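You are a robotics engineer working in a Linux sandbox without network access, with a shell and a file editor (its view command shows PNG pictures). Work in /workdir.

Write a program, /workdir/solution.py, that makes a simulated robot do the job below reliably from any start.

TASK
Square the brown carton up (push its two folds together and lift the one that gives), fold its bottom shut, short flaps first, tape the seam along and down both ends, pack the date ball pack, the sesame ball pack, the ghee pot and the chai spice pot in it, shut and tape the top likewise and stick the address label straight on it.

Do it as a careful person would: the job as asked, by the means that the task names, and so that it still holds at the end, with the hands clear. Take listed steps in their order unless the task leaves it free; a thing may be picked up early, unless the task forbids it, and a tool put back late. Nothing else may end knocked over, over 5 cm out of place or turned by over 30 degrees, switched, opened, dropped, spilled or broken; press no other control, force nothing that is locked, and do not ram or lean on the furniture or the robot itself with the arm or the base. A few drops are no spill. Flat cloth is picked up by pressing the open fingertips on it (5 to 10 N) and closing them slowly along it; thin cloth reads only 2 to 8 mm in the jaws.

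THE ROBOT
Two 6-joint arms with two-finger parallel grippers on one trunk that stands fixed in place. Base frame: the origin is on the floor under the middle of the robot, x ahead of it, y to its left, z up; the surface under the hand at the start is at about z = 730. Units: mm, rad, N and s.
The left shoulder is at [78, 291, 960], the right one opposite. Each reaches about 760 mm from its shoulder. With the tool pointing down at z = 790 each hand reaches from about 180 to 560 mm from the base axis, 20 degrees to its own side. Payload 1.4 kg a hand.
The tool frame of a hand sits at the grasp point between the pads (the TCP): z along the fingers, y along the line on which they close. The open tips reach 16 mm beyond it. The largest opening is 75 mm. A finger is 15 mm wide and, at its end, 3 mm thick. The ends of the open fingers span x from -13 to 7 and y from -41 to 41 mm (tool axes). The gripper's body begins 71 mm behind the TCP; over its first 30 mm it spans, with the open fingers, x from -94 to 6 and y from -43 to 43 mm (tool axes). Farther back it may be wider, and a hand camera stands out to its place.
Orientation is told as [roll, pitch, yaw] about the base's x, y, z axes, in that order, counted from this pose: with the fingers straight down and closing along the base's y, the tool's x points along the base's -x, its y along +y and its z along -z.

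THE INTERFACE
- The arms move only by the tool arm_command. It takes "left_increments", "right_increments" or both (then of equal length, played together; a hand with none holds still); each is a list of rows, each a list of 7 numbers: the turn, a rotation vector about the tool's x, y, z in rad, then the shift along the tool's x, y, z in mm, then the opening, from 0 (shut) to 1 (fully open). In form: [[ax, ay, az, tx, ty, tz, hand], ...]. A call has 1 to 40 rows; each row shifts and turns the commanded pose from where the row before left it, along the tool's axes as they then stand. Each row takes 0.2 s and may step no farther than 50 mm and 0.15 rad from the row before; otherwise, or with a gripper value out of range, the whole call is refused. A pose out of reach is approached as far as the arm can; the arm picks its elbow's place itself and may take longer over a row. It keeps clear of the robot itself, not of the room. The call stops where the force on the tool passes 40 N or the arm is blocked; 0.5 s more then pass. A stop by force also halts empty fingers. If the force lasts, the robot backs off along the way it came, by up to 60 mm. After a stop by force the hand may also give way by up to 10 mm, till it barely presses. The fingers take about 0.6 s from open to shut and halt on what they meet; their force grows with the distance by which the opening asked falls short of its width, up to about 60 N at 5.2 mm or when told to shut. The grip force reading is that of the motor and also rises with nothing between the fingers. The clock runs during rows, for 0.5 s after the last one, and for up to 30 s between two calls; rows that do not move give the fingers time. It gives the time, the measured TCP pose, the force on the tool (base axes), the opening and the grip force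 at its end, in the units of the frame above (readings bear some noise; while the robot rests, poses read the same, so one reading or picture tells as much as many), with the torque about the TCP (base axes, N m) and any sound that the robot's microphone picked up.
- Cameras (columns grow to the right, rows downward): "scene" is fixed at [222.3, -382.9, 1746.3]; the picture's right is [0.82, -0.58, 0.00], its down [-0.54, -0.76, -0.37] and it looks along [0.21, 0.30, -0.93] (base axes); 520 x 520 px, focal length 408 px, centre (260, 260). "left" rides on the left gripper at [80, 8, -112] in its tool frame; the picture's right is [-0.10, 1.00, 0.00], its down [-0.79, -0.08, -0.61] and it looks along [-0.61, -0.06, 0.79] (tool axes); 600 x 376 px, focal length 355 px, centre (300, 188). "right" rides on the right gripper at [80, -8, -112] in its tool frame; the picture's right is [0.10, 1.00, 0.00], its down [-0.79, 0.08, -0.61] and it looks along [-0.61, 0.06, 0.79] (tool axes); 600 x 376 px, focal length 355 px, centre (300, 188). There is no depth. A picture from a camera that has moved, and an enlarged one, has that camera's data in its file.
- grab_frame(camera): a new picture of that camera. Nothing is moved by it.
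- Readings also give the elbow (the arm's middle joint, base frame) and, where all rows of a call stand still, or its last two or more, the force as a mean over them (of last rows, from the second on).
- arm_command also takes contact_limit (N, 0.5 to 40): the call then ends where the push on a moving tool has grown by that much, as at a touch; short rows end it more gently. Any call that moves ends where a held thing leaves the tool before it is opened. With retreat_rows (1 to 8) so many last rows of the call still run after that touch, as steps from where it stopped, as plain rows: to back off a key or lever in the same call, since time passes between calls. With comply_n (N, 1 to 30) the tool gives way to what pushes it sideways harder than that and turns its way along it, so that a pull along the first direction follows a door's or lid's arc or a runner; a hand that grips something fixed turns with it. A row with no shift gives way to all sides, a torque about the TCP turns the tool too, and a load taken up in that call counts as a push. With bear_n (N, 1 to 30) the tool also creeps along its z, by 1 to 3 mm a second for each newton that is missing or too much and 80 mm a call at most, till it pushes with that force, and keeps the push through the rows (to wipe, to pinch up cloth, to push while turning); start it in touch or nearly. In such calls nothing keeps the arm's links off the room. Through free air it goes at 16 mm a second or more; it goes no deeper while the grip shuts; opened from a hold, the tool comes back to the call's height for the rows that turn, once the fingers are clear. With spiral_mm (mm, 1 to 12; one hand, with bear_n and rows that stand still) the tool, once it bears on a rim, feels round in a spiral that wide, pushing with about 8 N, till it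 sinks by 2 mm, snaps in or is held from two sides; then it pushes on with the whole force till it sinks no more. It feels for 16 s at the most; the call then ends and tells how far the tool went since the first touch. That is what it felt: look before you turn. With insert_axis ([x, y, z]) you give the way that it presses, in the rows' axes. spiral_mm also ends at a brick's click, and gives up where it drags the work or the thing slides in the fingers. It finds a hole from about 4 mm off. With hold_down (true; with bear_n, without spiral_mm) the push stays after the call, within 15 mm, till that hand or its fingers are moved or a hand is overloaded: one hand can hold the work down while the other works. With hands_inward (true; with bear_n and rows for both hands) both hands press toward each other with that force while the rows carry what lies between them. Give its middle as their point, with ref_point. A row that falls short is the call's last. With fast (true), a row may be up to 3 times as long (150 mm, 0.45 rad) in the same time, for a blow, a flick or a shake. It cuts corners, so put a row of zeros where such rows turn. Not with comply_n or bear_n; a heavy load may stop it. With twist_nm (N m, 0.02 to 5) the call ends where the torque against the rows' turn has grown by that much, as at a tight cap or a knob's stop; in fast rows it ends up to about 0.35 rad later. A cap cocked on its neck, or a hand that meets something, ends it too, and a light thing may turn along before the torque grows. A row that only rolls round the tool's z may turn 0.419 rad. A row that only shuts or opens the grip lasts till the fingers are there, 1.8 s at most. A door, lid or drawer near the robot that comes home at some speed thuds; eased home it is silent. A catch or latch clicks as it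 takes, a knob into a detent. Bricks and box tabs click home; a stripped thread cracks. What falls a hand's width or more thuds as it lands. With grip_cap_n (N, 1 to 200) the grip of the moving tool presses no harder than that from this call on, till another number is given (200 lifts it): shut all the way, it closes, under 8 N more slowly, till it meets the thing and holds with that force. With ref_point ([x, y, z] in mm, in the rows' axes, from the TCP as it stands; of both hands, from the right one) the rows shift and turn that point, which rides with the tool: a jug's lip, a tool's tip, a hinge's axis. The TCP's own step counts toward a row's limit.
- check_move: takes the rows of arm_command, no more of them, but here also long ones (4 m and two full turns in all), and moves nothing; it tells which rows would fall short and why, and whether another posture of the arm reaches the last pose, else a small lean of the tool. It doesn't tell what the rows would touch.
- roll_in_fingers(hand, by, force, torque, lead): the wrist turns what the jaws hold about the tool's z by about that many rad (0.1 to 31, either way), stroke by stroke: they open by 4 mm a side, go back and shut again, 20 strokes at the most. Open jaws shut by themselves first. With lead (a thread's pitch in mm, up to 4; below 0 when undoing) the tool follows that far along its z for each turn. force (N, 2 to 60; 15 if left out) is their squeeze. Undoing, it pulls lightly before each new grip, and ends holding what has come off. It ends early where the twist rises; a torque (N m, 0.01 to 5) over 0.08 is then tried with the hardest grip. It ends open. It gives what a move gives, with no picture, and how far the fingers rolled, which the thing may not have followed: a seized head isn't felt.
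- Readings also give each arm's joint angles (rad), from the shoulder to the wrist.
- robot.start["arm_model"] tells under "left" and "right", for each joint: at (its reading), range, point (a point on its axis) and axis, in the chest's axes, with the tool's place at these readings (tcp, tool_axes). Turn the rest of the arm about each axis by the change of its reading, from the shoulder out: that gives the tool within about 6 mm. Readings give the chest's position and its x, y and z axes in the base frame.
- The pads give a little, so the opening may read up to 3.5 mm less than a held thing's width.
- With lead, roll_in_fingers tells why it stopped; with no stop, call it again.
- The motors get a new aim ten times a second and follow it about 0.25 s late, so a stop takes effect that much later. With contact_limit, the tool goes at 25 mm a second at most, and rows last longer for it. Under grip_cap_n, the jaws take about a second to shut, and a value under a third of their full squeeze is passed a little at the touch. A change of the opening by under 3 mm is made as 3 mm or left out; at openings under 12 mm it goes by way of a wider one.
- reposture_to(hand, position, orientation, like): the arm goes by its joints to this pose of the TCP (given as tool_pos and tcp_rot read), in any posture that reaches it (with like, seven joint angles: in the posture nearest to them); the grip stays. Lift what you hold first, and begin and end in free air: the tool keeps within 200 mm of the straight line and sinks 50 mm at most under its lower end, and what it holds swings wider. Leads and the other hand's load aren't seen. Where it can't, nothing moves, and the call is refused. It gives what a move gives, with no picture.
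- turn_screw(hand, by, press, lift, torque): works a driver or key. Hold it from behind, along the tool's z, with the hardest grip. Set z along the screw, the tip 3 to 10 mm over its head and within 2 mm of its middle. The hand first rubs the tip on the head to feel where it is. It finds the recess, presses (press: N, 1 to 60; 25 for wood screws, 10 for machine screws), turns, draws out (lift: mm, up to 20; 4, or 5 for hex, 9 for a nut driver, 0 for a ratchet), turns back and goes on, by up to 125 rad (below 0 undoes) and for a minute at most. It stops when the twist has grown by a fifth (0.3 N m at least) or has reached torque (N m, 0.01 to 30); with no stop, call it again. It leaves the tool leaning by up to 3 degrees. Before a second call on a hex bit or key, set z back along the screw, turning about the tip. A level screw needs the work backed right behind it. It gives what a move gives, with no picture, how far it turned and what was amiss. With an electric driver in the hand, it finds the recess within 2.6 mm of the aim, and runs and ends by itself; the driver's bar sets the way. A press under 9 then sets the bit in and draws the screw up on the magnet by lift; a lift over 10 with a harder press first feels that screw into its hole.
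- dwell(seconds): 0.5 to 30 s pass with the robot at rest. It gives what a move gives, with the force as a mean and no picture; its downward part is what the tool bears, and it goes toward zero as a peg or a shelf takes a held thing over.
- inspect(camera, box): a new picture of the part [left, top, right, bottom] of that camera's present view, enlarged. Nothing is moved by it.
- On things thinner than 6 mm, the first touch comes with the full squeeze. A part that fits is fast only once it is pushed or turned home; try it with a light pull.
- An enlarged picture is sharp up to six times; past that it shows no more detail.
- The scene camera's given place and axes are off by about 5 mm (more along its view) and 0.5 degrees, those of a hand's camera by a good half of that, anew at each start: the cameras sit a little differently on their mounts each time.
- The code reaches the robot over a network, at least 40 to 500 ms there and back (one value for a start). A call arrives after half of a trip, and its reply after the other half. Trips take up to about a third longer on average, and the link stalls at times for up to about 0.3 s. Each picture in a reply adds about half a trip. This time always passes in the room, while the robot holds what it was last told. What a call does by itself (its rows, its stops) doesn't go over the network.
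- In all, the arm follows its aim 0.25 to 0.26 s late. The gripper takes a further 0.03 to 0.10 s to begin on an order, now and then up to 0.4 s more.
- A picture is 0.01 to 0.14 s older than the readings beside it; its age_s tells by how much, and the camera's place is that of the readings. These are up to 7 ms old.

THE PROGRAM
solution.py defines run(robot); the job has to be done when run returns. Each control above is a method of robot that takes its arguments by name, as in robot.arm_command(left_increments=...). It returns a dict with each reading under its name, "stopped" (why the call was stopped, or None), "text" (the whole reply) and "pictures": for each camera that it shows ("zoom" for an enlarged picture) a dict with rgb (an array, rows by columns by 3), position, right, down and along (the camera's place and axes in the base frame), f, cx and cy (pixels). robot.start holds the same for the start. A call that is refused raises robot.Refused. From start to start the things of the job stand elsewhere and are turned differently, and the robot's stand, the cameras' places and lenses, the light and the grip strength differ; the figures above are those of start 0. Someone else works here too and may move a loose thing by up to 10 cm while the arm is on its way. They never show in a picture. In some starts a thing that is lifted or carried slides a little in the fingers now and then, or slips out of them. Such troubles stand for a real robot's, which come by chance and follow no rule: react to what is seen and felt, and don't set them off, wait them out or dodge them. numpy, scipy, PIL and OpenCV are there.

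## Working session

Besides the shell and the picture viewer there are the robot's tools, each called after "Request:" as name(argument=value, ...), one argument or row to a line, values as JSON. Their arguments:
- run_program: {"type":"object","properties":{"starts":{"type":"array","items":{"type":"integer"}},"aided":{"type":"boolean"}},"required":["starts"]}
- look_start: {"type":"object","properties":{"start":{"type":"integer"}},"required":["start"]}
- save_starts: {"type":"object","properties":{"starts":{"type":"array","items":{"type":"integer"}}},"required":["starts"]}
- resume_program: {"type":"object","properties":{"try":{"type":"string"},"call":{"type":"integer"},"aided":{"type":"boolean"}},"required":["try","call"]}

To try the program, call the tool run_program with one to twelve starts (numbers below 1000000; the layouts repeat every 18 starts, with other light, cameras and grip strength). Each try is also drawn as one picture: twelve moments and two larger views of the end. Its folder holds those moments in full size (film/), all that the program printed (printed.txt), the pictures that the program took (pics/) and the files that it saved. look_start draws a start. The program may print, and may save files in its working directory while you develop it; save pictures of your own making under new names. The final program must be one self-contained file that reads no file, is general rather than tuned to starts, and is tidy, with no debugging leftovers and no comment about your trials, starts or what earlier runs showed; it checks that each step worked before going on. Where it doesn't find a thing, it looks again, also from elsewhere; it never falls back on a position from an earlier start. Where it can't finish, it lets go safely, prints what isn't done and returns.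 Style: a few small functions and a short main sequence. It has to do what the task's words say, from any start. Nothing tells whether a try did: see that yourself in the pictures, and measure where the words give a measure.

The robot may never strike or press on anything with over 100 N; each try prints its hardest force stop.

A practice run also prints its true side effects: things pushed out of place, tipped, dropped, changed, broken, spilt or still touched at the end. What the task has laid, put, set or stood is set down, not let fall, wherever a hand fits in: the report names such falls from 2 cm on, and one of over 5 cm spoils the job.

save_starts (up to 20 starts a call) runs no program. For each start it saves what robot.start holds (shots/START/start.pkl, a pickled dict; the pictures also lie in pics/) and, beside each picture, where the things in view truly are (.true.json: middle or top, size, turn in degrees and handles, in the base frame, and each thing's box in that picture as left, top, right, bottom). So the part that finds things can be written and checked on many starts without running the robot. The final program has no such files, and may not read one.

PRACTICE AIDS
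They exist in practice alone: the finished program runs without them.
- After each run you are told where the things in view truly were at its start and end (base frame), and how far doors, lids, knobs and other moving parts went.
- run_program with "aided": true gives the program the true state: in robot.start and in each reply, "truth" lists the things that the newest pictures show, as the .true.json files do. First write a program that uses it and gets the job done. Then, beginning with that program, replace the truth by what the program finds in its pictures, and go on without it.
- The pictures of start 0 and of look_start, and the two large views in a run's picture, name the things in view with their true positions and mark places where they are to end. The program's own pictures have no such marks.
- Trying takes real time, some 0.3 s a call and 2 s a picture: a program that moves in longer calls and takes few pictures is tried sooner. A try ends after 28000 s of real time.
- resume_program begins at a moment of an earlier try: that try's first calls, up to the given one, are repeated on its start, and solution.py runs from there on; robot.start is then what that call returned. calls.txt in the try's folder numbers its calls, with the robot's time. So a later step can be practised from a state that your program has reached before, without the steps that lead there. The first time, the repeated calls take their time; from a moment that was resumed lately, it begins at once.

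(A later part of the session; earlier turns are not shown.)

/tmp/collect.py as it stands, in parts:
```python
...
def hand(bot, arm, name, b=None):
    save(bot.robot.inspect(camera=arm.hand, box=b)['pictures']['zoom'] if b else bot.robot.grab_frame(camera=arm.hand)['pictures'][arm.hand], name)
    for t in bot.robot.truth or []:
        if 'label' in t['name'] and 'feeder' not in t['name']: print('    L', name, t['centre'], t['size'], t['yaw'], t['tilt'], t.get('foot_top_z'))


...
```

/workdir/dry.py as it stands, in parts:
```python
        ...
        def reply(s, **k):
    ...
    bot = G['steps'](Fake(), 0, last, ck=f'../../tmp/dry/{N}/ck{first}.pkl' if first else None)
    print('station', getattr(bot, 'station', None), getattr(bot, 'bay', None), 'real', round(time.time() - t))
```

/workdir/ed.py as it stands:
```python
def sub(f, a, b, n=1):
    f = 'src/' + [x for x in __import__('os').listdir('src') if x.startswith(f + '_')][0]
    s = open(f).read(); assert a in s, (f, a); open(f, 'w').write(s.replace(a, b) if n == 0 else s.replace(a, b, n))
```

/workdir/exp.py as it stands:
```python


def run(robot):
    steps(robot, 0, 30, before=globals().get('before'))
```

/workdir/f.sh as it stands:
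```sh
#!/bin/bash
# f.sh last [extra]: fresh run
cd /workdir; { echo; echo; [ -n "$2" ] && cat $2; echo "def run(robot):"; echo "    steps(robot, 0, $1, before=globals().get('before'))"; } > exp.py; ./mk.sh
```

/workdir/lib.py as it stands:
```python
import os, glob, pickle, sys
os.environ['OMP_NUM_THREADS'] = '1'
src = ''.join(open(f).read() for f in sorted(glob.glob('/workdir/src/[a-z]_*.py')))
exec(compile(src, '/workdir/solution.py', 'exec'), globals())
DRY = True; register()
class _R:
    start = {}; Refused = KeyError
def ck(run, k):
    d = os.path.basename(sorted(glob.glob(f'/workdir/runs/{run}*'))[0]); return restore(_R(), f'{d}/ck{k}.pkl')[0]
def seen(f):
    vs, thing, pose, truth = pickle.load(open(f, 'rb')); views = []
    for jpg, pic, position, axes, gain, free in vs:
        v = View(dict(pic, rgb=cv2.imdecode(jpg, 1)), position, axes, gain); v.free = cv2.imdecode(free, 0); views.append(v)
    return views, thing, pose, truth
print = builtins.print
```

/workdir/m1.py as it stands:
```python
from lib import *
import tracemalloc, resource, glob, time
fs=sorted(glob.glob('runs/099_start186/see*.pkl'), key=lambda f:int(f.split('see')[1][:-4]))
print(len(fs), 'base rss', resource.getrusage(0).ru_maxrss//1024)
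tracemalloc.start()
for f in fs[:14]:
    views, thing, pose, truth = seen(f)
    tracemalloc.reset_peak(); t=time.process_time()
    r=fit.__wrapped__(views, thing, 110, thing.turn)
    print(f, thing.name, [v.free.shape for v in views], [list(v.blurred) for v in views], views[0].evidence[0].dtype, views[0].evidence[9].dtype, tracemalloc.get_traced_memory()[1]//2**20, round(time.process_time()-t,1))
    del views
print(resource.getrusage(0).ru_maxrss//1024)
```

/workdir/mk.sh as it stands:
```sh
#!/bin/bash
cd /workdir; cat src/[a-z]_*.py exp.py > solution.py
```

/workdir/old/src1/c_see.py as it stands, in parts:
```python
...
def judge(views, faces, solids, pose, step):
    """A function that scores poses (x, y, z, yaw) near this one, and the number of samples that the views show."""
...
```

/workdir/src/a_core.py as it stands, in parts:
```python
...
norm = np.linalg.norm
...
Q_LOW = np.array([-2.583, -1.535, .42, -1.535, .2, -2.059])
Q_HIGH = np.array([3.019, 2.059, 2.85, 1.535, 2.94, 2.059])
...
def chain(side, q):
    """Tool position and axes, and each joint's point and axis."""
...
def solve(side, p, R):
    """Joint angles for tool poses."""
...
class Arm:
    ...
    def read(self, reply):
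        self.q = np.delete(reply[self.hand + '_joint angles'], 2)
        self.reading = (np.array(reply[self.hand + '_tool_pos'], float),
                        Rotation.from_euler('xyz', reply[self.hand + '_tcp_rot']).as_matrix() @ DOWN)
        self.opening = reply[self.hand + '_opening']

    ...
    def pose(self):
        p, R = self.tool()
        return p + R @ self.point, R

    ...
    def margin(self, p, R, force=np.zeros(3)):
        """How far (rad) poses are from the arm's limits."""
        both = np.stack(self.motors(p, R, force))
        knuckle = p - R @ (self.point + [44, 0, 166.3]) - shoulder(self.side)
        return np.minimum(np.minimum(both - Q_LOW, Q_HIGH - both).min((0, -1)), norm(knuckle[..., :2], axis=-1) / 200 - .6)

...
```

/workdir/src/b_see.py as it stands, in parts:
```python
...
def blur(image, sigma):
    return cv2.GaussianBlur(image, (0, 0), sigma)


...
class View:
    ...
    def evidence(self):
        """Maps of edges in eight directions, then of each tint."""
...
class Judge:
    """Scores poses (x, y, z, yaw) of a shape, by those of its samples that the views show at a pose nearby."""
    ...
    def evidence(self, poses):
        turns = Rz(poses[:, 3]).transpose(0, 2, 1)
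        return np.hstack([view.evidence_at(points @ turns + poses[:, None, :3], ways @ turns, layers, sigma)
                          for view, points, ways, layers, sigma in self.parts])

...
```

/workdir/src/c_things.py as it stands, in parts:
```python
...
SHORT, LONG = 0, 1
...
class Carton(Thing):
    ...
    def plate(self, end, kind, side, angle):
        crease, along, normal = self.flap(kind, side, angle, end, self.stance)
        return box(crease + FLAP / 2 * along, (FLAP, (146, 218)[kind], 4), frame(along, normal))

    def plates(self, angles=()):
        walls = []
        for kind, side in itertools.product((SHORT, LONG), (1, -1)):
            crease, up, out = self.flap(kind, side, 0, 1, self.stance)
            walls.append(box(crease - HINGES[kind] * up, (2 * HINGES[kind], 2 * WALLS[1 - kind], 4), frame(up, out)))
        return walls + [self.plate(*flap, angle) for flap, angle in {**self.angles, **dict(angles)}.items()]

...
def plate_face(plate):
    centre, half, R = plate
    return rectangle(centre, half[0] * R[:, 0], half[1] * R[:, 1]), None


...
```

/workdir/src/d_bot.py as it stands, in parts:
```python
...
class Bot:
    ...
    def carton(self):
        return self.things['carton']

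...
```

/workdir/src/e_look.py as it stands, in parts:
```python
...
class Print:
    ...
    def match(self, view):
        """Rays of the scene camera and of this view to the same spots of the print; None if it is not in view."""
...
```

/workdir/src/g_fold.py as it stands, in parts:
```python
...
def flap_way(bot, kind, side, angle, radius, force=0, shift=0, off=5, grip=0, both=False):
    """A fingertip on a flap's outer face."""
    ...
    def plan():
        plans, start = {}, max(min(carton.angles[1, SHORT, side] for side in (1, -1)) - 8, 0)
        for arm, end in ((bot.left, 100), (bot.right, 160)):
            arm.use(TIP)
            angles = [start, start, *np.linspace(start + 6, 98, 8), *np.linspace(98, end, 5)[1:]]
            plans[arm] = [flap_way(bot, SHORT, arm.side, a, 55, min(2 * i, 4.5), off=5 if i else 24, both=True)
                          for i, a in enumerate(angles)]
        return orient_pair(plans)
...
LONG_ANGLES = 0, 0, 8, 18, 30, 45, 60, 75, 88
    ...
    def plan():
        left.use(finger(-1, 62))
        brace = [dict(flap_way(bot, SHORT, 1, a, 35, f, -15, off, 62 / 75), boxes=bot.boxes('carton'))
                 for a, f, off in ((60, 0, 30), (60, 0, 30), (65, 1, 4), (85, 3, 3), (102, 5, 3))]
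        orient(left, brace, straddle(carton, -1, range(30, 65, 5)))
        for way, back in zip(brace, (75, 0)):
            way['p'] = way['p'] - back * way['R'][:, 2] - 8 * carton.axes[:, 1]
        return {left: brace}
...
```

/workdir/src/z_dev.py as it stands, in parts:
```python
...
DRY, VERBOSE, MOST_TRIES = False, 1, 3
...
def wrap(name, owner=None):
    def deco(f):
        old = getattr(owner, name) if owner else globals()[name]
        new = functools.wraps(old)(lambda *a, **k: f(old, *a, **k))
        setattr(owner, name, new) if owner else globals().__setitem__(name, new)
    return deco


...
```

View /workdir/v/a.png

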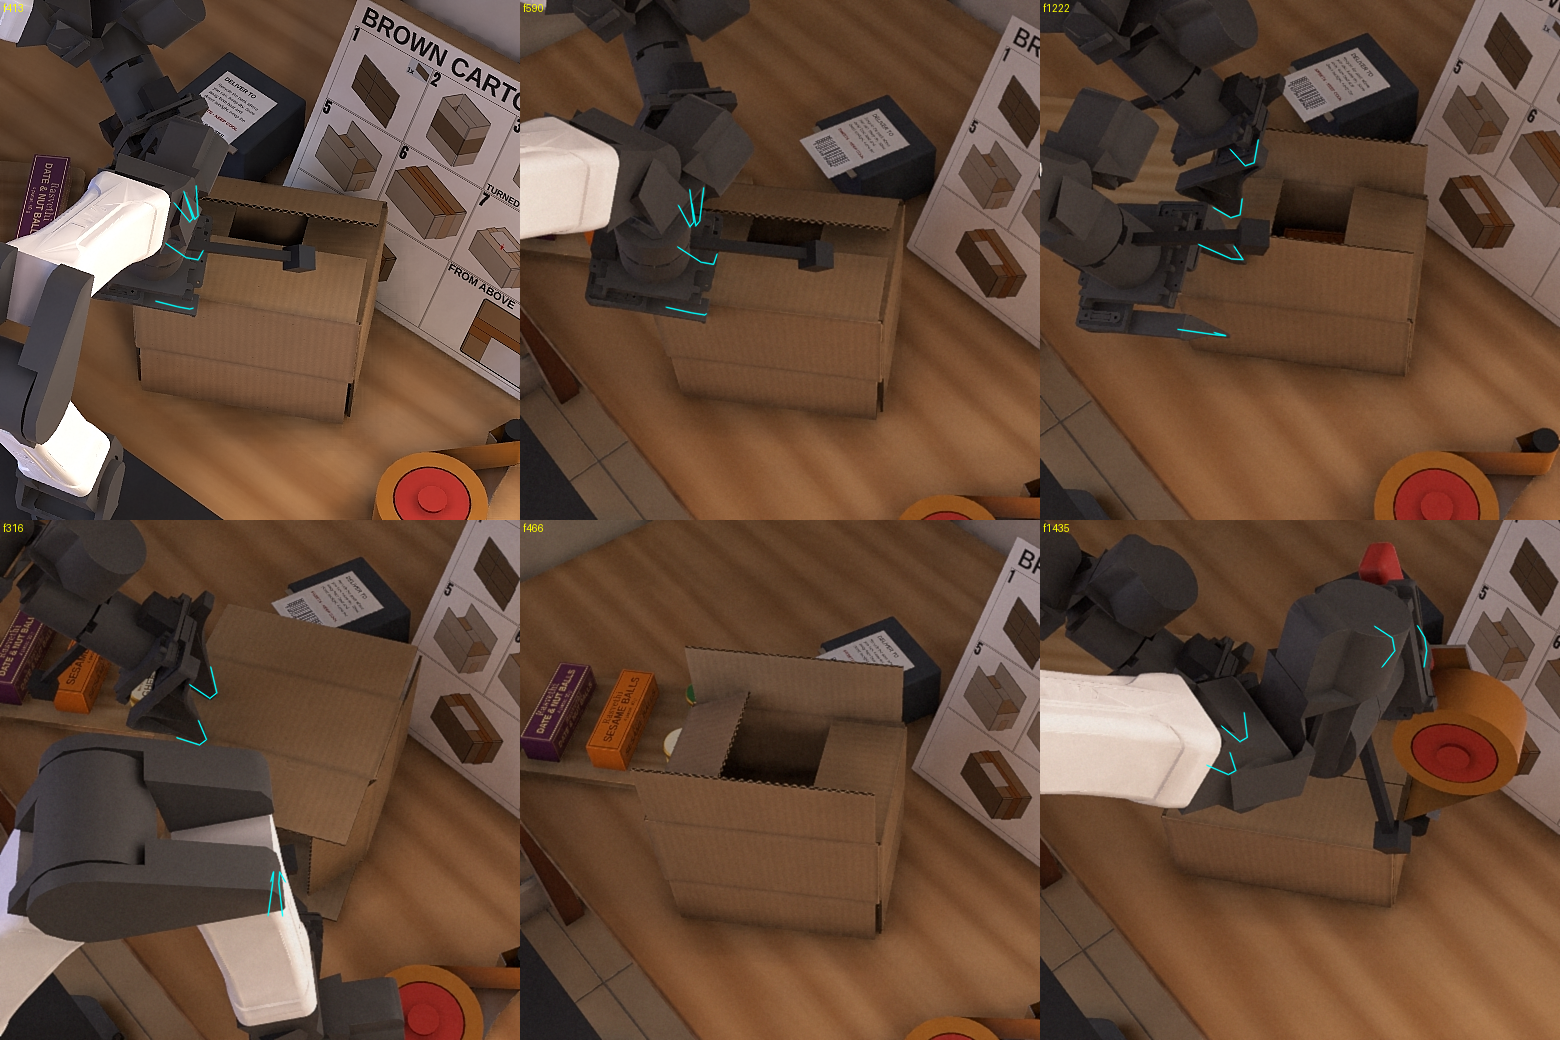

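```bash
cd /workdir && grep -h '  tape' runs/099_start18[1678]/log.txt runs/099_start197/log.txt | cut -c1-260; ls runs/099_start186 | grep -v -e '^see' -e '^fit' -e '^ck' -e '^s[0-9]'; head -c 600 runs/099_start186/calls.txt; cat > m2.py <<'E'
from lib import *
import re
for d in sorted(glob.glob('runs/099_start*')):
    L=open(d+'/log.txt').read().split('\n'); last=None
    for i,l in enumerate(L):
        m=re.match(r'  see (\d+) carton',l)
        if m: last=m.group(1)
        if l.startswith('  flaps'):
            kind=int(l.split()[1]); views,carton,pose,truth=seen(f'{d}/see{last}.pkl'); angles=(0,36,58,94) if kind==0 else (0,48)
            def score(flap, angle):
                judges = (Judge(views, [plate_face(carton.plate(*flap, a))], carton.plates({flap: a}), carton.pose, 3) for a in range(angle - 5, angle + 5, 3))
                return max((judge.evidence(carton.pose[None]) - .06).sum() for judge in judges)
            nxt=next((x for x in L[i:] if 'up[' in x),'')
            print(d[-3:], last, kind, [[round(float(score((1,kind,s),a)),1) for a in angles] for s in (1,-1)], re.findall(r'up\[.*?\]',nxt))
E
python3 m2.py
```

```text
  tape  R-125,-48 R-125,-34 R-125,-9 R-103,9 R-77,9 R-43,9 R-18,10 RR14,9 R37,9 RR67,9 RR99,9 R128,-14 R128,-29 R127,-50 S221,-5
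  tape  R-125,-47 R-125,-32 R-125,-9 R-104,9 R-81,9 R-45,9 R-21,9 RR14,9 R34,9 RR67,9 R95,9 R100,10 R126,-14 R126,-30 R126,-49 S220,-6
  tape  R-126,-49 R-128,-33 R-128,-8 R-103,10 R-81,10 R-43,10 R-18,10 RR15,9 R35,10 RR74,10 R95,10 R96,10 R122,-12 R122,-29 R122,-48 S218,-5
  tape  R-130,-47 R-131,-34 R-130,-9 R-99,9 R-86,9 R-42,10 R-20,10 RR16,10 R37,10 RR76,10 R94,10 R121,-13 R122,-29 R121,-51 S222,-6
  tape  R-128,-49 R-128,-33 R-128,-10 R-115,9 R-82,7 R-45,7 R-18,7 RR11,8 R36,8 RRR74,8 RR95,9 R124,-15 R124,-32 R125,-53 S219,-8
  tape  R-126,-48 R-127,-32 R-127,-8 R-104,8 R-82,9 R-42,8 R-21,9 RR14,9 R33,9 R75,10 R94,10 R96,10 R126,-12 R126,-31 R127,-49 S222,-5
  tape  R-128,-48 R-127,-35 R-127,-10 R-102,11 R-85,11 R-43,11 R-20,12 RR16,11 R34,11 RR73,11 RR103,11 R119,-10 R119,-26 R118,-48 S219,-3
  tape  R-127,-46 R-128,-33 R-127,-12 R-118,10 R-81,10 R-45,11 R-20,10 R-17,11 R16,11 RR39,10 R72,10 R71,11 R103,11 R123,-13 R123,-25 R123,-45 S219,-4
  tape  R-124,-49 R-124,-31 R-124,-10 R-104,13 R-76,14 R-41,13 R-27,14 RR19,13 R32,13 RR74,13 R98,12 R102,12 R126,-9 R126,-24 R126,-45 S219,-2
  tape  R-122,-49 R-122,-32 R-122,-10
  tape  S-195,22 R-124,-47 R-124,-33 R-125,-10 R-113,10 R-71,18 R-47,18 R-24,17 RR21,17 R31,16 RR74,15 R94,15 R99,14 R132,-8 R132,-24 R132,-42 S221,1
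calls.txt
film
film.png
log.txt
pics
printed.txt
solution.py
1 1.9 s arm_command
2 8.8 s arm_command
3 9.0 s inspect
4 10.9 s inspect
5 13.3 s inspect
6 16.0 s inspect
7 18.7 s inspect
8 19.1 s inspect
9 19.5 s inspect
10 19.9 s inspect
11 29.2 s arm_command
12 29.4 s grab_frame
13 33.0 s arm_command
14 33.2 s grab_frame
15 40.8 s arm_command
16 41.0 s grab_frame
17 50.2 s arm_command
18 51.8 s arm_command
19 52.0 s grab_frame
20 57.1 s arm_command
21 57.3 s grab_frame
22 62.7 s arm_command
23 63.0 s grab_frame
24 65.8 s arm_command
25 66.0 s grab_frame
26 69.9 s arm_command
27 70.1 s grab_frame
28 73.8 s arm_command
29 74.0 s grab_frame
30 80.2 s arm_c181 358 0 [[1.9, 0.8, 6.9, 3.3], [4.0, 2.0, 2.1, 5.6]] ['up[59 98 -1 -1]']
181 511 1 [[-0.7, 13.2], [7.5, 16.7]] ['up[89 98 54 51]']
181 928 0 [[1.9, 1.5, 7.1, 3.2], [3.0, 2.2, 2.4, 6.7]] ['up[58 94 0 0]']
181 1001 1 [[1.8, 10.2], [1.7, 6.3]] ['up[89 93 53 52]']
182 329 0 [[3.2, 2.8, 11.7, 3.4], [2.1, 1.1, 2.2, 4.9]] ['up[60 96 -1 -1]']
182 399 1 [[1.8, 13.8], [3.8, 11.1]] ['up[89 ? ? ?]']
182 781 0 [[4.8, 3.7, 11.5, 3.8], [2.5, 1.0, 2.6, 8.2]] ['up[58 81 0 0]']
182 863 1 [[-0.0, 13.3], [5.8, 9.9]] ['up[87 87 ? ?]']
186 357 0 [[1.9, 2.4, 9.2, 4.2], [1.4, 1.1, 2.9, 7.4]] ['up[61 90 -1 -1]']
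186 423 1 [[-0.4, 14.8], [3.5, 13.5]] ['up[89 90 53 51]']
186 790 0 [[1.8, 2.5, 9.6, 3.6], [1.9, 1.4, 2.7, 10.0]] ['up[58 93 -1 0]']
186 864 1 [[4.3, 15.1], [2.4, 6.5]] ['up[87 87 52 ?]']
187 343 0 [[3.7, 5.3, 12.2, 4.6], [0.6, 4.0, 6.3, 13.3]] ['up[60 93 -1 -1]']
187 411 1 [[3.9, 15.1], [4.2, 10.6]] ['up[89 ? ? 50]']
187 767 0 [[4.3, 5.4, 11.3, 5.2], [3.3, 3.8, 6.1, 11.1]] ['up[58 94 0 0]']
187 832 1 [[8.0, 13.0], [3.3, 9.0]] ['up[89 94 53 46]']
188 341 0 [[6.1, 6.9, 10.2, 3.4], [0.8, 2.0, 4.3, 12.8]] ['up[60 96 -1 -1]']
188 402 1 [[5.6, 13.7], [3.0, 8.7]] ['up[89 ? ? 47]']
188 834 0 [[6.4, 7.7, 13.0, 5.9], [4.3, 4.7, 6.5, 8.0]] ['up[58 81 0 0]']
188 923 1 [[8.2, 17.6], [7.3, 7.3]] ['up[87 87 ? ?]']
191 364 0 [[2.5, 0.4, 4.7, 1.9], [3.1, 2.3, 3.5, 5.3]] ['up[62 95 -1 -1]']
191 427 1 [[3.9, 14.6], [-1.6, 6.7]] ['up[89 ? ? ?]']
191 804 0 [[1.8, 0.4, 6.6, 1.8], [3.9, 0.2, 2.2, 5.5]] ['up[60 96 1 -1]']
191 875 1 [[5.3, 13.4], [-3.1, 4.5]] ['up[88 96 53 47]']
194 365 0 [[1.9, -0.1, 5.1, 0.8], [2.2, -0.1, 0.2, 3.8]] ['up[62 95 -1 -1]']
194 431 1 [[4.4, 16.9], [1.6, 6.1]] ['up[89 ? ? 47]']
194 826 0 [[2.1, 1.2, 5.0, 1.1], [4.3, 0.4, 1.1, 5.1]] ['up[58 94 0 0]']
194 896 1 [[4.6, 14.2], [-0.9, 7.2]] ['up[89 ? ? 47]']
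197 466 0 [[4.3, -0.1, 3.0, 2.0], [2.5, -0.8, 2.2, 4.0]] ['up[62 91 -2 -2]']
197 523 0 [[3.2, 0.7, 3.8, 2.2], [2.0, -0.8, 2.2, 4.8]] ['up[62 92 -1 -1]']
197 694 1 [[2.4, 13.5], [2.2, 9.3]] ['up[89 92 53 51]']
197 1183 0 [[1.6, 0.4, 6.2, 1.0], [2.5, 3.7, 4.2, 6.2]] ['up[57 81 1 0]']
197 1304 0 [[0.1, 0.6, 0.4, 2.4], [1.4, -0.3, 1.0, 2.1]] ['up[78 81 12 1]']
197 1382 1 [[-1.1, 10.7], [3.7, 8.3]] ['up[88 88 52 50]']
```

```bash
cd /workdir && cat > e1.py <<'E'
from ed import sub
sub('b', "np.pad([blur(layer, sigma) for layer in self.evidence], ((0, 0), (1, 1), (1, 1)))", "np.array([np.pad(np.float16(blur(layer, sigma)), 1) for layer in self.evidence])")
sub('b', "return maps[layers, v, u]", "return np.float32(maps[layers, v, u])")
sub('e', """    confirmed = False
    for _ in range(4):
        plans, before = plan(), thing.pose""", """    confirmed = False
    for tries in range(4):
        plans, before = plan(), thing.pose""")
sub('e', """        if there and confirmed:
            for way in itertools.chain(*plans.values()):
                way['p'], way['R'] = thing.centre + turn @ (way['p'] - before[:3]), turn @ way['R']
            bot.move""", """        for way in itertools.chain(*plans.values()):
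            way['p'], way['R'] = thing.centre + turn @ (way['p'] - before[:3]), turn @ way['R']
        within_reach = all(arm.margin(way['p'], way['R']) > .02 for arm, ways in plans.items() for way in ways)
        if there and confirmed and (within_reach or tries > 1):
            bot.move""")
sub('e', "+ .7 * (angle == carton.angles[flap])", "+ (2 + bot.tries) * (angle == carton.angles[flap])")
sub('a', """        return np.minimum(np.minimum(both - Q_LOW, Q_HIGH - both).min((0, -1)), norm(knuckle[..., :2], axis=-1) / 200 - .6)""",
"""        stretch = 1.1 * (both[..., 2].min(0) - .24) ** 2 - .035
        return np.min([np.minimum(both - Q_LOW, Q_HIGH - both).min((0, -1)), norm(knuckle[..., :2], axis=-1) / 200 - .6, stretch], 0)""")
sub('g', "LONG_ANGLES = 0, 0, 8, 18, 30, 45, 60, 75, 88", "LONG_ANGLES = 0, 0, 8, 18, 30, 42, 54, 65, 76, 88")
sub('g', "far = [flap_way(bot, LONG, -1, a, 60, min(2.6 * i, 7.5), 62, 5 if i else 24) for i, a in enumerate(LONG_ANGLES)]",
 "far = [flap_way(bot, LONG, -1, a, np.interp(a, (18, 60), (60, 49)), min(2.6 * i, 7.5), 62, 5 if i else 24)\n           for i, a in enumerate(LONG_ANGLES)]")
sub('g', "way['force'] * .22 / max(give, .22)", "way['force'] * .2 / max(give, .2)")
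sub('z', """@wrap('set_down')""", """@wrap('heed', Bot)
def _(old, bot, reply, moved):
    rows = []
    for a in bot.arms:
        q = np.delete(reply[a.hand + '_joint angles'], 2); d = solve(a.side, *a.command) - q; p = a.command[0] - reply[a.hand + '_tool_pos']
        if (norm(d) > .15 or reply['stopped']) and not DRY:
            with open('blk.txt', 'a') as f: builtins.print(bot.robot.n, a.hand[0], int(a in moved), int('blocked' in (reply['stopped'] or '')), *np.round(d, 3), *np.round(p), file=f)
    return old(bot, reply, moved)


@wrap('set_down')""")
E
python3 e1.py && python3 m1.py | tail -3
```

```text
runs/099_start186/see78.pkl chai spice pot [(520, 520)] [[np.float64(4.0), np.float64(2.0), np.float64(1.0), np.float64(0.5)]] float32 float32 60 0.5
runs/099_start186/see84.pkl tape gun [(520, 520), (376, 600)] [[np.float64(4.0), np.float64(2.0), np.float64(1.0), np.float64(0.5)], [np.float64(8.0), np.float64(4.0), np.float64(2.0), np.float64(1.0), np.float64(0.5)]] float32 float32 138 2.8
257
```

```bash
cd /workdir && (V=-1 /usr/bin/time -f %MkB python3 dry.py 0-21 17 > v/d17.txt 2>&1 &  V=-1 /usr/bin/time -f %MkB python3 dry.py 0-21 10 > v/d10.txt 2>&1; wait); cat v/d17.txt v/d10.txt | cut -c1-200
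```

```text
bash: line 381: /usr/bin/time: No such file or directory
bash: line 381: /usr/bin/time: No such file or directory
```

```bash
cd /workdir && sed -i "s/'real', round(time.time() - t))/'real', round(time.time() - t), 'MB', __import__('resource').getrusage(0).ru_maxrss \/\/ 1024)/" dry.py && (V=-1 python3 dry.py 0-21 17 > v/d17.txt 2>&1 &  V=-1 python3 dry.py 0-21 10 > v/d10.txt 2>&1; wait); cat v/d17.txt v/d10.txt | cut -c1-200
```

```text
=== layout 17
#14 draw the packs clear of the flaps @355 t799 cpu 0 m 0.73 s -6l[ 389 -177  758] g 33 <<<
  label turn 0.0
  label turn 0.0
END 22 @ 641
station [ 440. -200.  128.] [ 330. -100.  128.] real 193 MB 178
=== layout 10
#14 draw the packs clear of the flaps @342 t757 cpu 0 m 0.22 s -6l[ 523 -170  758] g 32 <<<
  label turn 0.0
  label turn 0.0
END 22 @ 614
station [ 450. -100.  136.] [ 450. -100.  136.] real 181 MB 185
```

```bash
cd /workdir && ./f.sh 30
```

```text
(no output)
```

Request:
run_program(
  starts=[198,202,203,208,210,211,213,214],
  aided=true,
)

```text
start 198: the program ran to its end; ended at 500 s after 217 calls; force stops 0; side effects: none; picture: runs/100_start198/film.png
truly, at the start (base frame, mm): brown carton middle [407.0, -113.0, 732.0], turned -91.0 degrees; date ball pack middle [558.0, 227.0, 761.0], turned -75.0 degrees; brown carton inside top [362.0, -112.0, 808.0], turned -91.0 degrees; sesame ball pack middle [476.0, 205.0, 761.0], turned -75.0 degrees; ghee pot middle [373.0, 224.0, 763.0], turned -75.0 degrees; chai spice pot middle [396.0, 137.0, 761.0], turned -75.0 degrees; address label middle [694.0, -15.0, 805.0], turned -72.0 degrees; brown carton left bottom flap middle [323.0, -77.0, 738.0], turned to 0.0 degrees (shut 90.0, open 0.0);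 brown carton front bottom flap middle [318.0, -112.0, 732.0], turned to 0.0 degrees (shut 90.0, open 0.0); brown carton left wall middle [408.0, -78.0, 738.0], turned to 2.0 degrees (shut 90.0, open 0.0); brown carton back bottom flap middle [316.0, -262.0, 741.0], turned to 0.0 degrees (shut 90.0, open 0.0); brown carton left top flap middle [493.0, -79.0, 738.0], turned to 0.0 degrees (shut 90.0, open 0.0); brown carton back wall middle [405.0, -263.0, 741.0], turned to 178.0 degrees (shut 90.0, open 0.0); brown carton front top flap middle [496.0, -115.0, 732.0], turned to 0.0 degrees (shut 90.0, open 0.0); brown carton right bottom flap middle [319.0, -297.0, 734.0], turned to -0.0 degrees (shut 90.0, open 0.0); brown carton right wall middle [404.0, -298.0, 734.0], turned to 2.0 degrees (shut 90.0, open 0.0)
truly, at the end (base frame, mm): date ball pack middle [558.0, 227.0, 761.0], turned -75.0 degrees; brown carton inside top [373.0, -114.0, 808.0], turned -93.0 degrees; ghee pot middle [373.0, 224.0, 763.0], turned -75.0 degrees; chai spice pot middle [396.0, 137.0, 761.0], turned -75.0 degrees; address label middle [694.0, -15.0, 805.0], turned -72.0 degrees; brown carton front top flap middle [506.0, -122.0, 732.0], turned to -0.0 degrees (shut 90.0, open 0.0); brown carton left top flap middle [504.0, -87.0, 738.0], turned to 0.4 degrees (shut 90.0, open 0.0); brown carton left wall middle [420.0, -82.0, 738.0], turned to 2.0 degrees (shut 90.0, open 0.0); brown carton right top flap middle [491.0, -307.0, 734.0], turned to -0.0 degrees (shut 90.0, open 0.0); brown carton back top flap middle [497.0, -272.0, 741.0], turned to 0.0 degrees (shut 90.0, open 0.0); brown carton right wall middle [407.0, -302.0, 734.0], turned to 2.0 degrees (shut 90.0, open 0.0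); brown carton back wall middle [409.0, -267.0, 741.0], turned to 178.0 degrees (shut 90.0, open 0.0); brown carton front bottom flap middle [329.0, -112.0, 732.0], turned to 0.0 degrees (shut 90.0, open 0.0); brown carton left bottom flap middle [335.0, -77.0, 738.0], turned to 0.0 degrees (shut 90.0, open 0.0); red tape gun middle [417.0, -610.0, 759.0], turned -9.0 degrees; brown carton right bottom flap middle [322.0, -297.0, 734.0], turned to -0.0 degrees (shut 90.0, open 0.0)
truly, parts that move: brown carton left bottom flap turns from 90 (shut) to 0 (open) degrees: 0 at the start, 0 to 0 on the way, 0 at the end; brown carton front bottom flap turns from 90 (shut) to 0 (open) degrees: 0 at the start, 0 to 0 on the way, 0 at the end; brown carton left wall turns from 90 (shut) to 0 (open) degrees: 2 at the start, 2 to 2 on the way, 2 at the end; brown carton back bottom flap turns from 90 (shut) to 0 (open) degrees: 0 at the start, 0 to 0 on the way, 0 at the end; brown carton left top flap turns from 90 (shut) to 0 (open) degrees: 0 at the start, 0 to 0.4 on the way, 0.4 at the end; brown carton back wall turns from 90 (shut) to 0 (open) degrees: 178 at the start, 178 to 178 on the way, 178 at the end; brown carton front top flap turns from 90 (shut) to 0 (open) degrees: 0 at the start, 0 to 0 on the way, -0 at the end; brown carton right bottom flap turns from 90 (shut) to 0 (open) degrees: -0 at the start, -0 to -0 on the way, -0 at the end
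  FAILED #2 @117 the carton does not stay in its place ['square:1194', 'push_open:1163', 'approach:939']
  FAILED #2 @167 the fold slips from the fingers ['square:1194', 'push_open:1174', 'go:1171', 'lead_fold:1157']
  FAILED #2 @216 the fold slips from the fingers ['square:1194', 'push_open:1174', 'go:1171', 'lead_fold:1157']

start 202: the program ran to its end; ended at 2014 s after 1052 calls; force stops 0; side effects: none; picture: runs/100_start202/film.png
truly, at the start (base frame, mm): brown carton middle [423.0, -140.0, 732.0], turned -67.0 degrees; date ball pack middle [316.0, 216.0, 761.0], turned 68.0 degrees; brown carton inside top [383.0, -157.0, 808.0], turned -67.0 degrees; sesame ball pack middle [395.0, 184.0, 761.0], turned 68.0 degrees; ghee pot middle [466.0, 106.0, 763.0], turned 68.0 degrees; chai spice pot middle [500.0, 190.0, 761.0], turned 68.0 degrees; address label middle [636.0, -29.0, 805.0], turned -90.0 degrees; order board middle [409.0, 178.0, 736.0], turned 68.0 degrees; brown carton left bottom flap middle [332.0, -141.0, 738.0], turned to 0.0 degrees (shut 90.0, open 0.0); brown carton front bottom flap middle [342.0, -175.0, 732.0], turned to 0.0 degrees (shut 90.0, open 0.0); brown carton left wall middle [409.0, -107.0, 738.0], turned to 2.0 degrees (shut 90.0, open 0.0); brown carton left top flap middle [487.0, -74.0, 738.0], turned to 0.0 degrees (shut 90.0, open 0.0); brown carton back bottom flap middle [401.0, -313.0, 741.0], turned to 0.0 degrees (shut 90.0, open 0.0); brown carton front top flap middle [505.0, -104.0, 732.0], turned to 0.0 degrees (shut 90.0, open 0.0); brown carton back wall middle [483.0, -277.0, 741.0], turned to 178.0 degrees (shut 90.0, open 0.0); brown carton back top flap middle [565.0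, -242.0, 741.0], turned to 0.0 degrees (shut 90.0, open 0.0)
truly, at the end (base frame, mm): brown carton middle [493.0, -47.0, 782.0], turned -46.0 degrees; address label middle [457.0, -78.0, 835.0], turned -135.0 degrees; order board middle [409.0, 178.0, 736.0], turned 68.0 degrees; brown carton left wall middle [362.0, -23.0, 782.0], turned to 87.5 degrees (shut 90.0, open 0.0); brown carton left top flap middle [390.0, -49.0, 829.0], turned to 89.8 degrees (shut 90.0, open 0.0)
truly, parts that move: brown carton left bottom flap turns from 90 (shut) to 0 (open) degrees: 0 at the start, 0 to 102.1 on the way, 89.7 at the end; brown carton front bottom flap turns from 90 (shut) to 0 (open) degrees: 0 at the start, -3 to 90.6 on the way, 90 at the end; brown carton left wall turns from 90 (shut) to 0 (open) degrees: 2 at the start, 2 to 135 on the way, 87.5 at the end; brown carton left top flap turns from 90 (shut) to 0 (open) degrees: 0 at the start, 0 to 97.9 on the way, 89.8 at the end; brown carton back bottom flap turns from 90 (shut) to 0 (open) degrees: 0 at the start, -2.5 to 90.3 on the way, 90 at the end; brown carton front top flap turns from 90 (shut) to 0 (open) degrees: 0 at the start, -0.6 to 90.3 on the way, 90.1 at the end; brown carton back wall turns from 90 (shut) to 0 (open) degrees: 178 at the start, 45 to 178 on the way, 92.5 at the end; brown carton back top flap turns from 90 (shut) to 0 (open) degrees: 0 at the start, -1.1 to 90.5 on the way, 89.8 at the end
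END 22 @ 1052

start 203: the program ran to its end; ended at 1180 s after 590 calls; force stops 0; side effects: post dates is still touched; picture: runs/100_start203/film.png
truly, at the start (base frame, mm): brown carton middle [472.0, -166.0, 732.0], turned -95.0 degrees; date ball pack middle [667.0, 158.0, 761.0], turned -115.0 degrees; brown carton inside top [427.0, -162.0, 808.0], turned -95.0 degrees; sesame ball pack middle [590.0, 194.0, 761.0], turned -115.0 degrees; ghee pot middle [523.0, 275.0, 763.0], turned -115.0 degrees; chai spice pot middle [485.0, 194.0, 761.0], turned -115.0 degrees; address label middle [744.0, -22.0, 805.0], turned -88.0 degrees; brown carton left bottom flap middle [390.0, -123.0, 738.0], turned to 0.0 degrees (shut 90.0, open 0.0); brown carton front bottom flap middle [383.0, -158.0, 732.0], turned to 0.0 degrees (shut 90.0, open 0.0); brown carton left wall middle [475.0, -131.0, 738.0], turned to 2.0 degrees (shut 90.0, open 0.0); brown carton back bottom flap middle [369.0, -307.0, 741.0], turned to 0.0 degrees (shut 90.0, open 0.0); order board middle [576.0, 200.0, 736.0], turned -115.0 degrees; brown carton left top flap middle [560.0, -139.0, 738.0], turned to 0.0 degrees (shut 90.0, open 0.0); brown carton back wall middle [458.0, -316.0, 741.0], turned to 178.0 degrees (shut 90.0, open 0.0); brown carton front top flap middle [560.0, -175.0, 732.0], turned to 0.0 degrees (shut 90.0, open 0.0); brown carton back top flap middle [546.0, -324.0, 741.0], turned to 0.0 degrees (shut 90.0, open 0.0)
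truly, at the end (base frame, mm): brown carton middle [500.0, -40.0, 782.0], turned -44.0 degrees; date ball pack middle [667.0, 158.0, 761.0], turned -115.0 degrees; brown carton inside top [447.0, -95.0, 738.0], turned -44.0 degrees; sesame ball pack middle [590.0, 194.0, 761.0], turned -115.0 degrees; ghee pot middle [523.0, 275.0, 763.0], turned -115.0 degrees; chai spice pot middle [485.0, 194.0, 761.0], turned -115.0 degrees; address label middle [744.0, -22.0, 805.0], turned -88.0 degrees; order board middle [576.0, 200.0, 736.0], turned -115.0 degrees; label feeder middle [770.0, -21.0, 767.0], turned -88.0 degrees; brown carton front top flap middle [500.0, -40.0, 871.0], turned to 1.2 degrees (shut 90.0, open 0.0); brown carton front bottom flap middle [474.0, -67.0, 732.0], turned to 90.1 degrees (shut 90.0, open 0.0); brown carton left bottom flap middle [397.0, -45.0, 736.0], turned to 89.8 degrees (shut 90.0, open 0.0); brown carton left wall middle [369.0, -20.0, 782.0], turned to 87.4 degrees (shut 90.0, open 0.0); brown carton left top flap middle [369.0, -20.0, 867.0], turned to 0.0 degrees (shut 90.0, open 0.0); brown carton right bottom flap middle [501.0, -149.0, 736.0], turned to 89.8 degrees (shut 90.0, open 0.0); brown carton right wall middle [530.0, -175.0, 782.0], turned to 87.4 degrees (shut 90.0, open 0.0)
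truly, parts that move: brown carton left bottom flap turns from 90 (shut) to 0 (open) degrees: 0 at the start, 0 to 105.6 on the way, 89.8 at the end; brown carton front bottom flap turns from 90 (shut) to 0 (open) degrees: 0 at the start, -4.8 to 90.5 on the way, 90.1 at the end; brown carton left wall turns from 90 (shut) to 0 (open) degrees: 2 at the start, 2 to 135 on the way, 87.4 at the end; brown carton back bottom flap turns from 90 (shut) to 0 (open) degrees: 0 at the start, -13.1 to 90.3 on the way, 90.1 at the end; brown carton left top flap turns from 90 (shut) to 0 (open) degrees: 0 at the start, 0 to 0 on the way, 0 at the end; brown carton back wall turns from 90 (shut) to 0 (open) degrees: 178 at the start, 45 to 178 on the way, 92.6 at the end; brown carton front top flap turns from 90 (shut) to 0 (open) degrees: 0 at the start, -1.1 to 7.3 on the way, 1.2 at the end; brown carton back top flap turns from 90 (shut) to 0 (open) degrees: 0 at the start, -1.4 to 6.1 on the way, -0.2 at the end
  FAILED #12 @557 a hand is held up ['pack:1736', 'follow:795']
  FAILED #12 @573 a hand is held up ['pack:1736', 'follow:795']
  FAILED #12 @589 a hand is held up ['pack:1736', 'follow:795']

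start 208: the program ran to its end; ended at 2089 s after 1031 calls; force stops 0; side effects: none; picture: runs/100_start208/film.png
truly, at the start (base frame, mm): date ball pack middle [609.0, 225.0, 761.0], turned -105.0 degrees; brown carton inside top [385.0, -95.0, 808.0], turned -90.0 degrees; sesame ball pack middle [527.0, 247.0, 761.0], turned -105.0 degrees; ghee pot middle [447.0, 316.0, 763.0], turned -105.0 degrees; chai spice pot middle [424.0, 229.0, 761.0], turned -105.0 degrees; address label middle [644.0, 30.0, 805.0], turned -90.0 degrees; brown carton left bottom flap middle [345.0, -60.0, 738.0], turned to 0.0 degrees (shut 90.0, open 0.0); brown carton front bottom flap middle [341.0, -95.0, 732.0], turned to 0.0 degrees (shut 90.0, open 0.0); brown carton left wall middle [430.0, -60.0, 738.0], turned to 2.0 degrees (shut 90.0, open 0.0); brown carton back bottom flap middle [341.0, -245.0, 741.0], turned to 0.0 degrees (shut 90.0, open 0.0); brown carton back wall middle [430.0, -245.0, 741.0], turned to 178.0 degrees (shut 90.0, open 0.0); brown carton left top flap middle [515.0, -60.0, 738.0], turned to 0.0 degrees (shut 90.0, open 0.0); brown carton front top flap middle [519.0, -95.0, 732.0], turned to 0.0 degrees (shut 90.0, open 0.0); brown carton back top flap middle [519.0, -245.0, 741.0], turned to 0.0 degrees (shut 90.0, open 0.0); order board middle [513.0, 251.0, 736.0], turned -105.0 degrees
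truly, at the end (base frame, mm): brown carton middle [504.0, -47.0, 782.0], turned -46.0 degrees; address label middle [466.0, -78.0, 835.0], turned -135.0 degrees; order board middle [513.0, 251.0, 736.0], turned -105.0 degrees; brown carton left wall middle [373.0, -23.0, 782.0], turned to 87.5 degrees (shut 90.0, open 0.0); brown carton left top flap middle [400.0, -49.0, 829.0], turned to 89.8 degrees (shut 90.0, open 0.0)
truly, parts that move: brown carton left bottom flap turns from 90 (shut) to 0 (open) degrees: 0 at the start, 0 to 104.6 on the way, 89.7 at the end; brown carton front bottom flap turns from 90 (shut) to 0 (open) degrees: 0 at the start, -3 to 90.7 on the way, 90 at the end; brown carton left wall turns from 90 (shut) to 0 (open) degrees: 2 at the start, 2 to 135 on the way, 87.5 at the end; brown carton back bottom flap turns from 90 (shut) to 0 (open) degrees: 0 at the start, -2.4 to 90.4 on the way, 90 at the end; brown carton back wall turns from 90 (shut) to 0 (open) degrees: 178 at the start, 45 to 178 on the way, 92.5 at the end; brown carton left top flap turns from 90 (shut) to 0 (open) degrees: 0 at the start, 0 to 97.8 on the way, 89.8 at the end; brown carton front top flap turns from 90 (shut) to 0 (open) degrees: 0 at the start, -0.5 to 90.3 on the way, 90.1 at the end; brown carton back top flap turns from 90 (shut) to 0 (open) degrees: 0 at the start, -1.1 to 90.5 on the way, 89.8 at the end
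END 22 @ 1031

start 210: the program ran to its end; ended at 2043 s after 1087 calls; force stops 0; side effects: none; picture: runs/100_start210/film.png
truly, at the start (base frame, mm): date ball pack middle [545.0, 310.0, 761.0], turned -17.0 degrees; brown carton inside top [459.0, -127.0, 808.0], turned -97.0 degrees; sesame ball pack middle [520.0, 229.0, 761.0], turned -17.0 degrees; ghee pot middle [448.0, 152.0, 763.0], turned -17.0 degrees; chai spice pot middle [534.0, 125.0, 761.0], turned -17.0 degrees; address label middle [716.0, 37.0, 805.0], turned -78.0 degrees; brown carton left bottom flap middle [423.0, -87.0, 738.0], turned to 0.0 degrees (shut 90.0, open 0.0); brown carton front bottom flap middle [415.0, -121.0, 732.0], turned to 0.0 degrees (shut 90.0, open 0.0); brown carton back bottom flap middle [396.0, -270.0, 741.0], turned to 0.0 degrees (shut 90.0, open 0.0); brown carton left wall middle [507.0, -97.0, 738.0], turned to 2.0 degrees (shut 90.0, open 0.0); brown carton back wall middle [484.0, -281.0, 741.0], turned to 178.0 degrees (shut 90.0, open 0.0); brown carton left top flap middle [591.0, -108.0, 738.0], turned to 0.0 degrees (shut 90.0, open 0.0); brown carton front top flap middle [591.0, -143.0, 732.0], turned to 0.0 degrees (shut 90.0, open 0.0); order board middle [515.0, 215.0, 736.0], turned -17.0 degrees
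truly, at the end (base frame, mm): brown carton middle [504.0, -53.0, 782.0], turned -43.0 degrees; address label middle [470.0, -81.0, 835.0], turned -133.0 degrees; order board middle [515.0, 215.0, 736.0], turned -17.0 degrees; brown carton left wall middle [372.0, -34.0, 782.0], turned to 87.4 degrees (shut 90.0, open 0.0); brown carton left top flap middle [401.0, -59.0, 829.0], turned to 89.8 degrees (shut 90.0, open 0.0)
truly, parts that move: brown carton left bottom flap turns from 90 (shut) to 0 (open) degrees: 0 at the start, 0 to 106.9 on the way, 89.7 at the end; brown carton front bottom flap turns from 90 (shut) to 0 (open) degrees: 0 at the start, -2.3 to 90.7 on the way, 90 at the end; brown carton back bottom flap turns from 90 (shut) to 0 (open) degrees: 0 at the start, -1.7 to 90.3 on the way, 90 at the end; brown carton left wall turns from 90 (shut) to 0 (open) degrees: 2 at the start, 2 to 135 on the way, 87.4 at the end; brown carton back wall turns from 90 (shut) to 0 (open) degrees: 178 at the start, 45 to 178 on the way, 92.6 at the end; brown carton left top flap turns from 90 (shut) to 0 (open) degrees: 0 at the start, 0 to 97.9 on the way, 89.8 at the end; brown carton front top flap turns from 90 (shut) to 0 (open) degrees: 0 at the start, 0 to 90.3 on the way, 90.1 at the end; brown carton back top flap turns from 90 (shut) to 0 (open) degrees: 0 at the start, -2 to 90.4 on the way, 89.8 at the end
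END 22 @ 1087

start 211: the program ran to its end; ended at 2289 s after 1129 calls; force stops 1, the hardest at 40 N; side effects: none; picture: runs/100_start211/film.png
truly, at the start (base frame, mm): brown carton middle [442.0, -160.0, 732.0], turned -64.0 degrees; date ball pack middle [489.0, 282.0, 761.0], turned -15.0 degrees; brown carton inside top [402.0, -180.0, 808.0], turned -64.0 degrees; sesame ball pack middle [467.0, 200.0, 761.0], turned -15.0 degrees; ghee pot middle [399.0, 119.0, 763.0], turned -15.0 degrees; chai spice pot middle [486.0, 96.0, 761.0], turned -15.0 degrees; address label middle [648.0, -32.0, 805.0], turned -97.0 degrees; brown carton left bottom flap middle [351.0, -166.0, 738.0], turned to 0.0 degrees (shut 90.0, open 0.0); brown carton front bottom flap middle [362.0, -199.0, 732.0], turned to 0.0 degrees (shut 90.0, open 0.0); brown carton left wall middle [427.0, -129.0, 738.0], turned to 2.0 degrees (shut 90.0, open 0.0); brown carton left top flap middle [503.0, -92.0, 738.0], turned to 0.0 degrees (shut 90.0, open 0.0); brown carton front top flap middle [522.0, -122.0, 732.0], turned to 0.0 degrees (shut 90.0, open 0.0); brown carton back bottom flap middle [428.0, -334.0, 741.0], turned to 0.0 degrees (shut 90.0, open 0.0); brown carton back wall middle [508.0, -295.0, 741.0], turned to 178.0 degrees (shut 90.0, open 0.0); order board middle [463.0, 185.0, 736.0], turned -15.0 degrees; brown carton back top flap middle [588.0, -257.0, 741.0], turned to 0.0 degrees (shut 90.0, open 0.0)
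truly, at the end (base frame, mm): brown carton middle [501.0, -53.0, 782.0], turned -46.0 degrees; address label middle [466.0, -84.0, 835.0], turned -135.0 degrees; order board middle [463.0, 185.0, 736.0], turned -15.0 degrees; brown carton left wall middle [370.0, -28.0, 782.0], turned to 87.6 degrees (shut 90.0, open 0.0); brown carton left top flap middle [398.0, -55.0, 829.0], turned to 89.9 degrees (shut 90.0, open 0.0)
truly, parts that move: brown carton left bottom flap turns from 90 (shut) to 0 (open) degrees: 0 at the start, 0 to 107.7 on the way, 89.7 at the end; brown carton front bottom flap turns from 90 (shut) to 0 (open) degrees: 0 at the start, -2.7 to 90.5 on the way, 90 at the end; brown carton left wall turns from 90 (shut) to 0 (open) degrees: 2 at the start, 2 to 135 on the way, 87.6 at the end; brown carton left top flap turns from 90 (shut) to 0 (open) degrees: 0 at the start, 0 to 97.8 on the way, 89.9 at the end; brown carton front top flap turns from 90 (shut) to 0 (open) degrees: 0 at the start, -1 to 90.3 on the way, 90.2 at the end; brown carton back bottom flap turns from 90 (shut) to 0 (open) degrees: 0 at the start, -4.4 to 90.3 on the way, 90 at the end; brown carton back wall turns from 90 (shut) to 0 (open) degrees: 178 at the start, 45 to 178 on the way, 92.4 at the end; brown carton back top flap turns from 90 (shut) to 0 (open) degrees: 0 at the start, -1.2 to 90.4 on the way, 89.9 at the end
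  FAILED #2 @128 the fold slips from the fingers ['square:1194', 'push_open:1174', 'go:1171', 'lead_fold:1157']
END 22 @ 1129

start 213: the program ran to its end; ended at 2077 s after 1106 calls; force stops 0; side effects: none; picture: runs/100_start213/film.png
truly, at the start (base frame, mm): brown carton middle [484.0, -115.0, 732.0], turned -89.0 degrees; date ball pack middle [400.0, 287.0, 761.0], turned 41.0 degrees; brown carton inside top [440.0, -116.0, 808.0], turned -89.0 degrees; sesame ball pack middle [455.0, 223.0, 761.0], turned 41.0 degrees; ghee pot middle [483.0, 121.0, 763.0], turned 41.0 degrees; chai spice pot middle [551.0, 180.0, 761.0], turned 41.0 degrees; address label middle [718.0, 19.0, 805.0], turned -75.0 degrees; brown carton left bottom flap middle [399.0, -82.0, 738.0], turned to 0.0 degrees (shut 90.0, open 0.0); brown carton front bottom flap middle [396.0, -117.0, 732.0], turned to 0.0 degrees (shut 90.0, open 0.0); order board middle [465.0, 211.0, 736.0], turned 41.0 degrees; brown carton back bottom flap middle [398.0, -267.0, 741.0], turned to 0.0 degrees (shut 90.0, open 0.0); brown carton left wall middle [484.0, -80.0, 738.0], turned to 2.0 degrees (shut 90.0, open 0.0); brown carton back wall middle [487.0, -265.0, 741.0], turned to 178.0 degrees (shut 90.0, open 0.0); brown carton left top flap middle [569.0, -79.0, 738.0], turned to 0.0 degrees (shut 90.0, open 0.0); brown carton front top flap middle [573.0, -114.0, 732.0], turned to 0.0 degrees (shut 90.0, open 0.0); brown carton back top flap middle [576.0, -264.0, 741.0], turned to 0.0 degrees (shut 90.0, open 0.0)
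truly, at the end (base frame, mm): brown carton middle [497.0, -38.0, 782.0], turned -44.0 degrees; address label middle [461.0, -70.0, 835.0], turned -134.0 degrees; order board middle [465.0, 211.0, 736.0], turned 41.0 degrees; brown carton left wall middle [365.0, -17.0, 782.0], turned to 87.4 degrees (shut 90.0, open 0.0); brown carton left top flap middle [394.0, -43.0, 829.0], turned to 89.8 degrees (shut 90.0, open 0.0)
truly, parts that move: brown carton left bottom flap turns from 90 (shut) to 0 (open) degrees: 0 at the start, 0 to 105.6 on the way, 89.7 at the end; brown carton front bottom flap turns from 90 (shut) to 0 (open) degrees: 0 at the start, -2.8 to 90.7 on the way, 90 at the end; brown carton back bottom flap turns from 90 (shut) to 0 (open) degrees: 0 at the start, -2.2 to 90.3 on the way, 90 at the end; brown carton left wall turns from 90 (shut) to 0 (open) degrees: 2 at the start, 2 to 135 on the way, 87.4 at the end; brown carton back wall turns from 90 (shut) to 0 (open) degrees: 178 at the start, 45 to 178 on the way, 92.6 at the end; brown carton left top flap turns from 90 (shut) to 0 (open) degrees: 0 at the start, 0 to 97.8 on the way, 89.8 at the end; brown carton front top flap turns from 90 (shut) to 0 (open) degrees: 0 at the start, -0.1 to 90.3 on the way, 90.1 at the end; brown carton back top flap turns from 90 (shut) to 0 (open) degrees: 0 at the start, -1.2 to 90.4 on the way, 89.8 at the end
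  FAILED #0 @35 the left arm is held up ['survey:1078', 'calibrate:1057', 'travel:809']
END 22 @ 1106

start 214: the program ran to its end; ended at 2339 s after 1234 calls; force stops 0; side effects: post goods was pushed out of place; picture: runs/100_start214/film.png
truly, at the start (base frame, mm): brown carton middle [393.0, -279.0, 732.0], turned -104.0 degrees; date ball pack middle [405.0, 150.0, 761.0], turned 22.0 degrees; brown carton inside top [350.0, -268.0, 808.0], turned -104.0 degrees; sesame ball pack middle [437.0, 71.0, 761.0], turned 22.0 degrees; ghee pot middle [432.0, -34.0, 763.0], turned 22.0 degrees; chai spice pot middle [515.0, 1.0, 761.0], turned 22.0 degrees; address label middle [634.0, -97.0, 805.0], turned -101.0 degrees; brown carton left bottom flap middle [319.0, -224.0, 738.0], turned to 0.0 degrees (shut 90.0, open 0.0); brown carton front bottom flap middle [307.0, -257.0, 732.0], turned to 0.0 degrees (shut 90.0, open 0.0); brown carton left wall middle [401.0, -245.0, 738.0], turned to 2.0 degrees (shut 90.0, open 0.0); order board middle [443.0, 57.0, 736.0], turned 22.0 degrees; brown carton left top flap middle [484.0, -265.0, 738.0], turned to 0.0 degrees (shut 90.0, open 0.0); brown carton back bottom flap middle [270.0, -403.0, 741.0], turned to 0.0 degrees (shut 90.0, open 0.0); brown carton front top flap middle [479.0, -300.0, 732.0], turned to 0.0 degrees (shut 90.0, open 0.0); brown carton back wall middle [357.0, -424.0, 741.0], turned to 178.0 degrees (shut 90.0, open 0.0); brown carton back top flap middle [443.0, -446.0, 741.0], turned to 0.0 degrees (shut 90.0, open 0.0)
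truly, at the end (base frame, mm): brown carton middle [521.0, -184.0, 782.0], turned -48.0 degrees; address label middle [481.0, -207.0, 835.0], turned -139.0 degrees; order board middle [380.0, 146.0, 736.0], turned -8.0 degrees
truly, parts that move: brown carton left bottom flap turns from 90 (shut) to 0 (open) degrees: 0 at the start, 0 to 109.6 on the way, 89.7 at the end; brown carton front bottom flap turns from 90 (shut) to 0 (open) degrees: 0 at the start, -2.4 to 90.8 on the way, 90 at the end; brown carton left wall turns from 90 (shut) to 0 (open) degrees: 2 at the start, 2 to 135 on the way, 87.6 at the end; brown carton left top flap turns from 90 (shut) to 0 (open) degrees: 0 at the start, 0 to 98.1 on the way, 89.8 at the end; brown carton back bottom flap turns from 90 (shut) to 0 (open) degrees: 0 at the start, -1.9 to 90.3 on the way, 90 at the end; brown carton front top flap turns from 90 (shut) to 0 (open) degrees: 0 at the start, -0.2 to 90.3 on the way, 90.1 at the end; brown carton back wall turns from 90 (shut) to 0 (open) degrees: 178 at the start, 45 to 178 on the way, 92.4 at the end; brown carton back top flap turns from 90 (shut) to 0 (open) degrees: 0 at the start, -1 to 90.4 on the way, 89.8 at the end
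END 22 @ 1234
```

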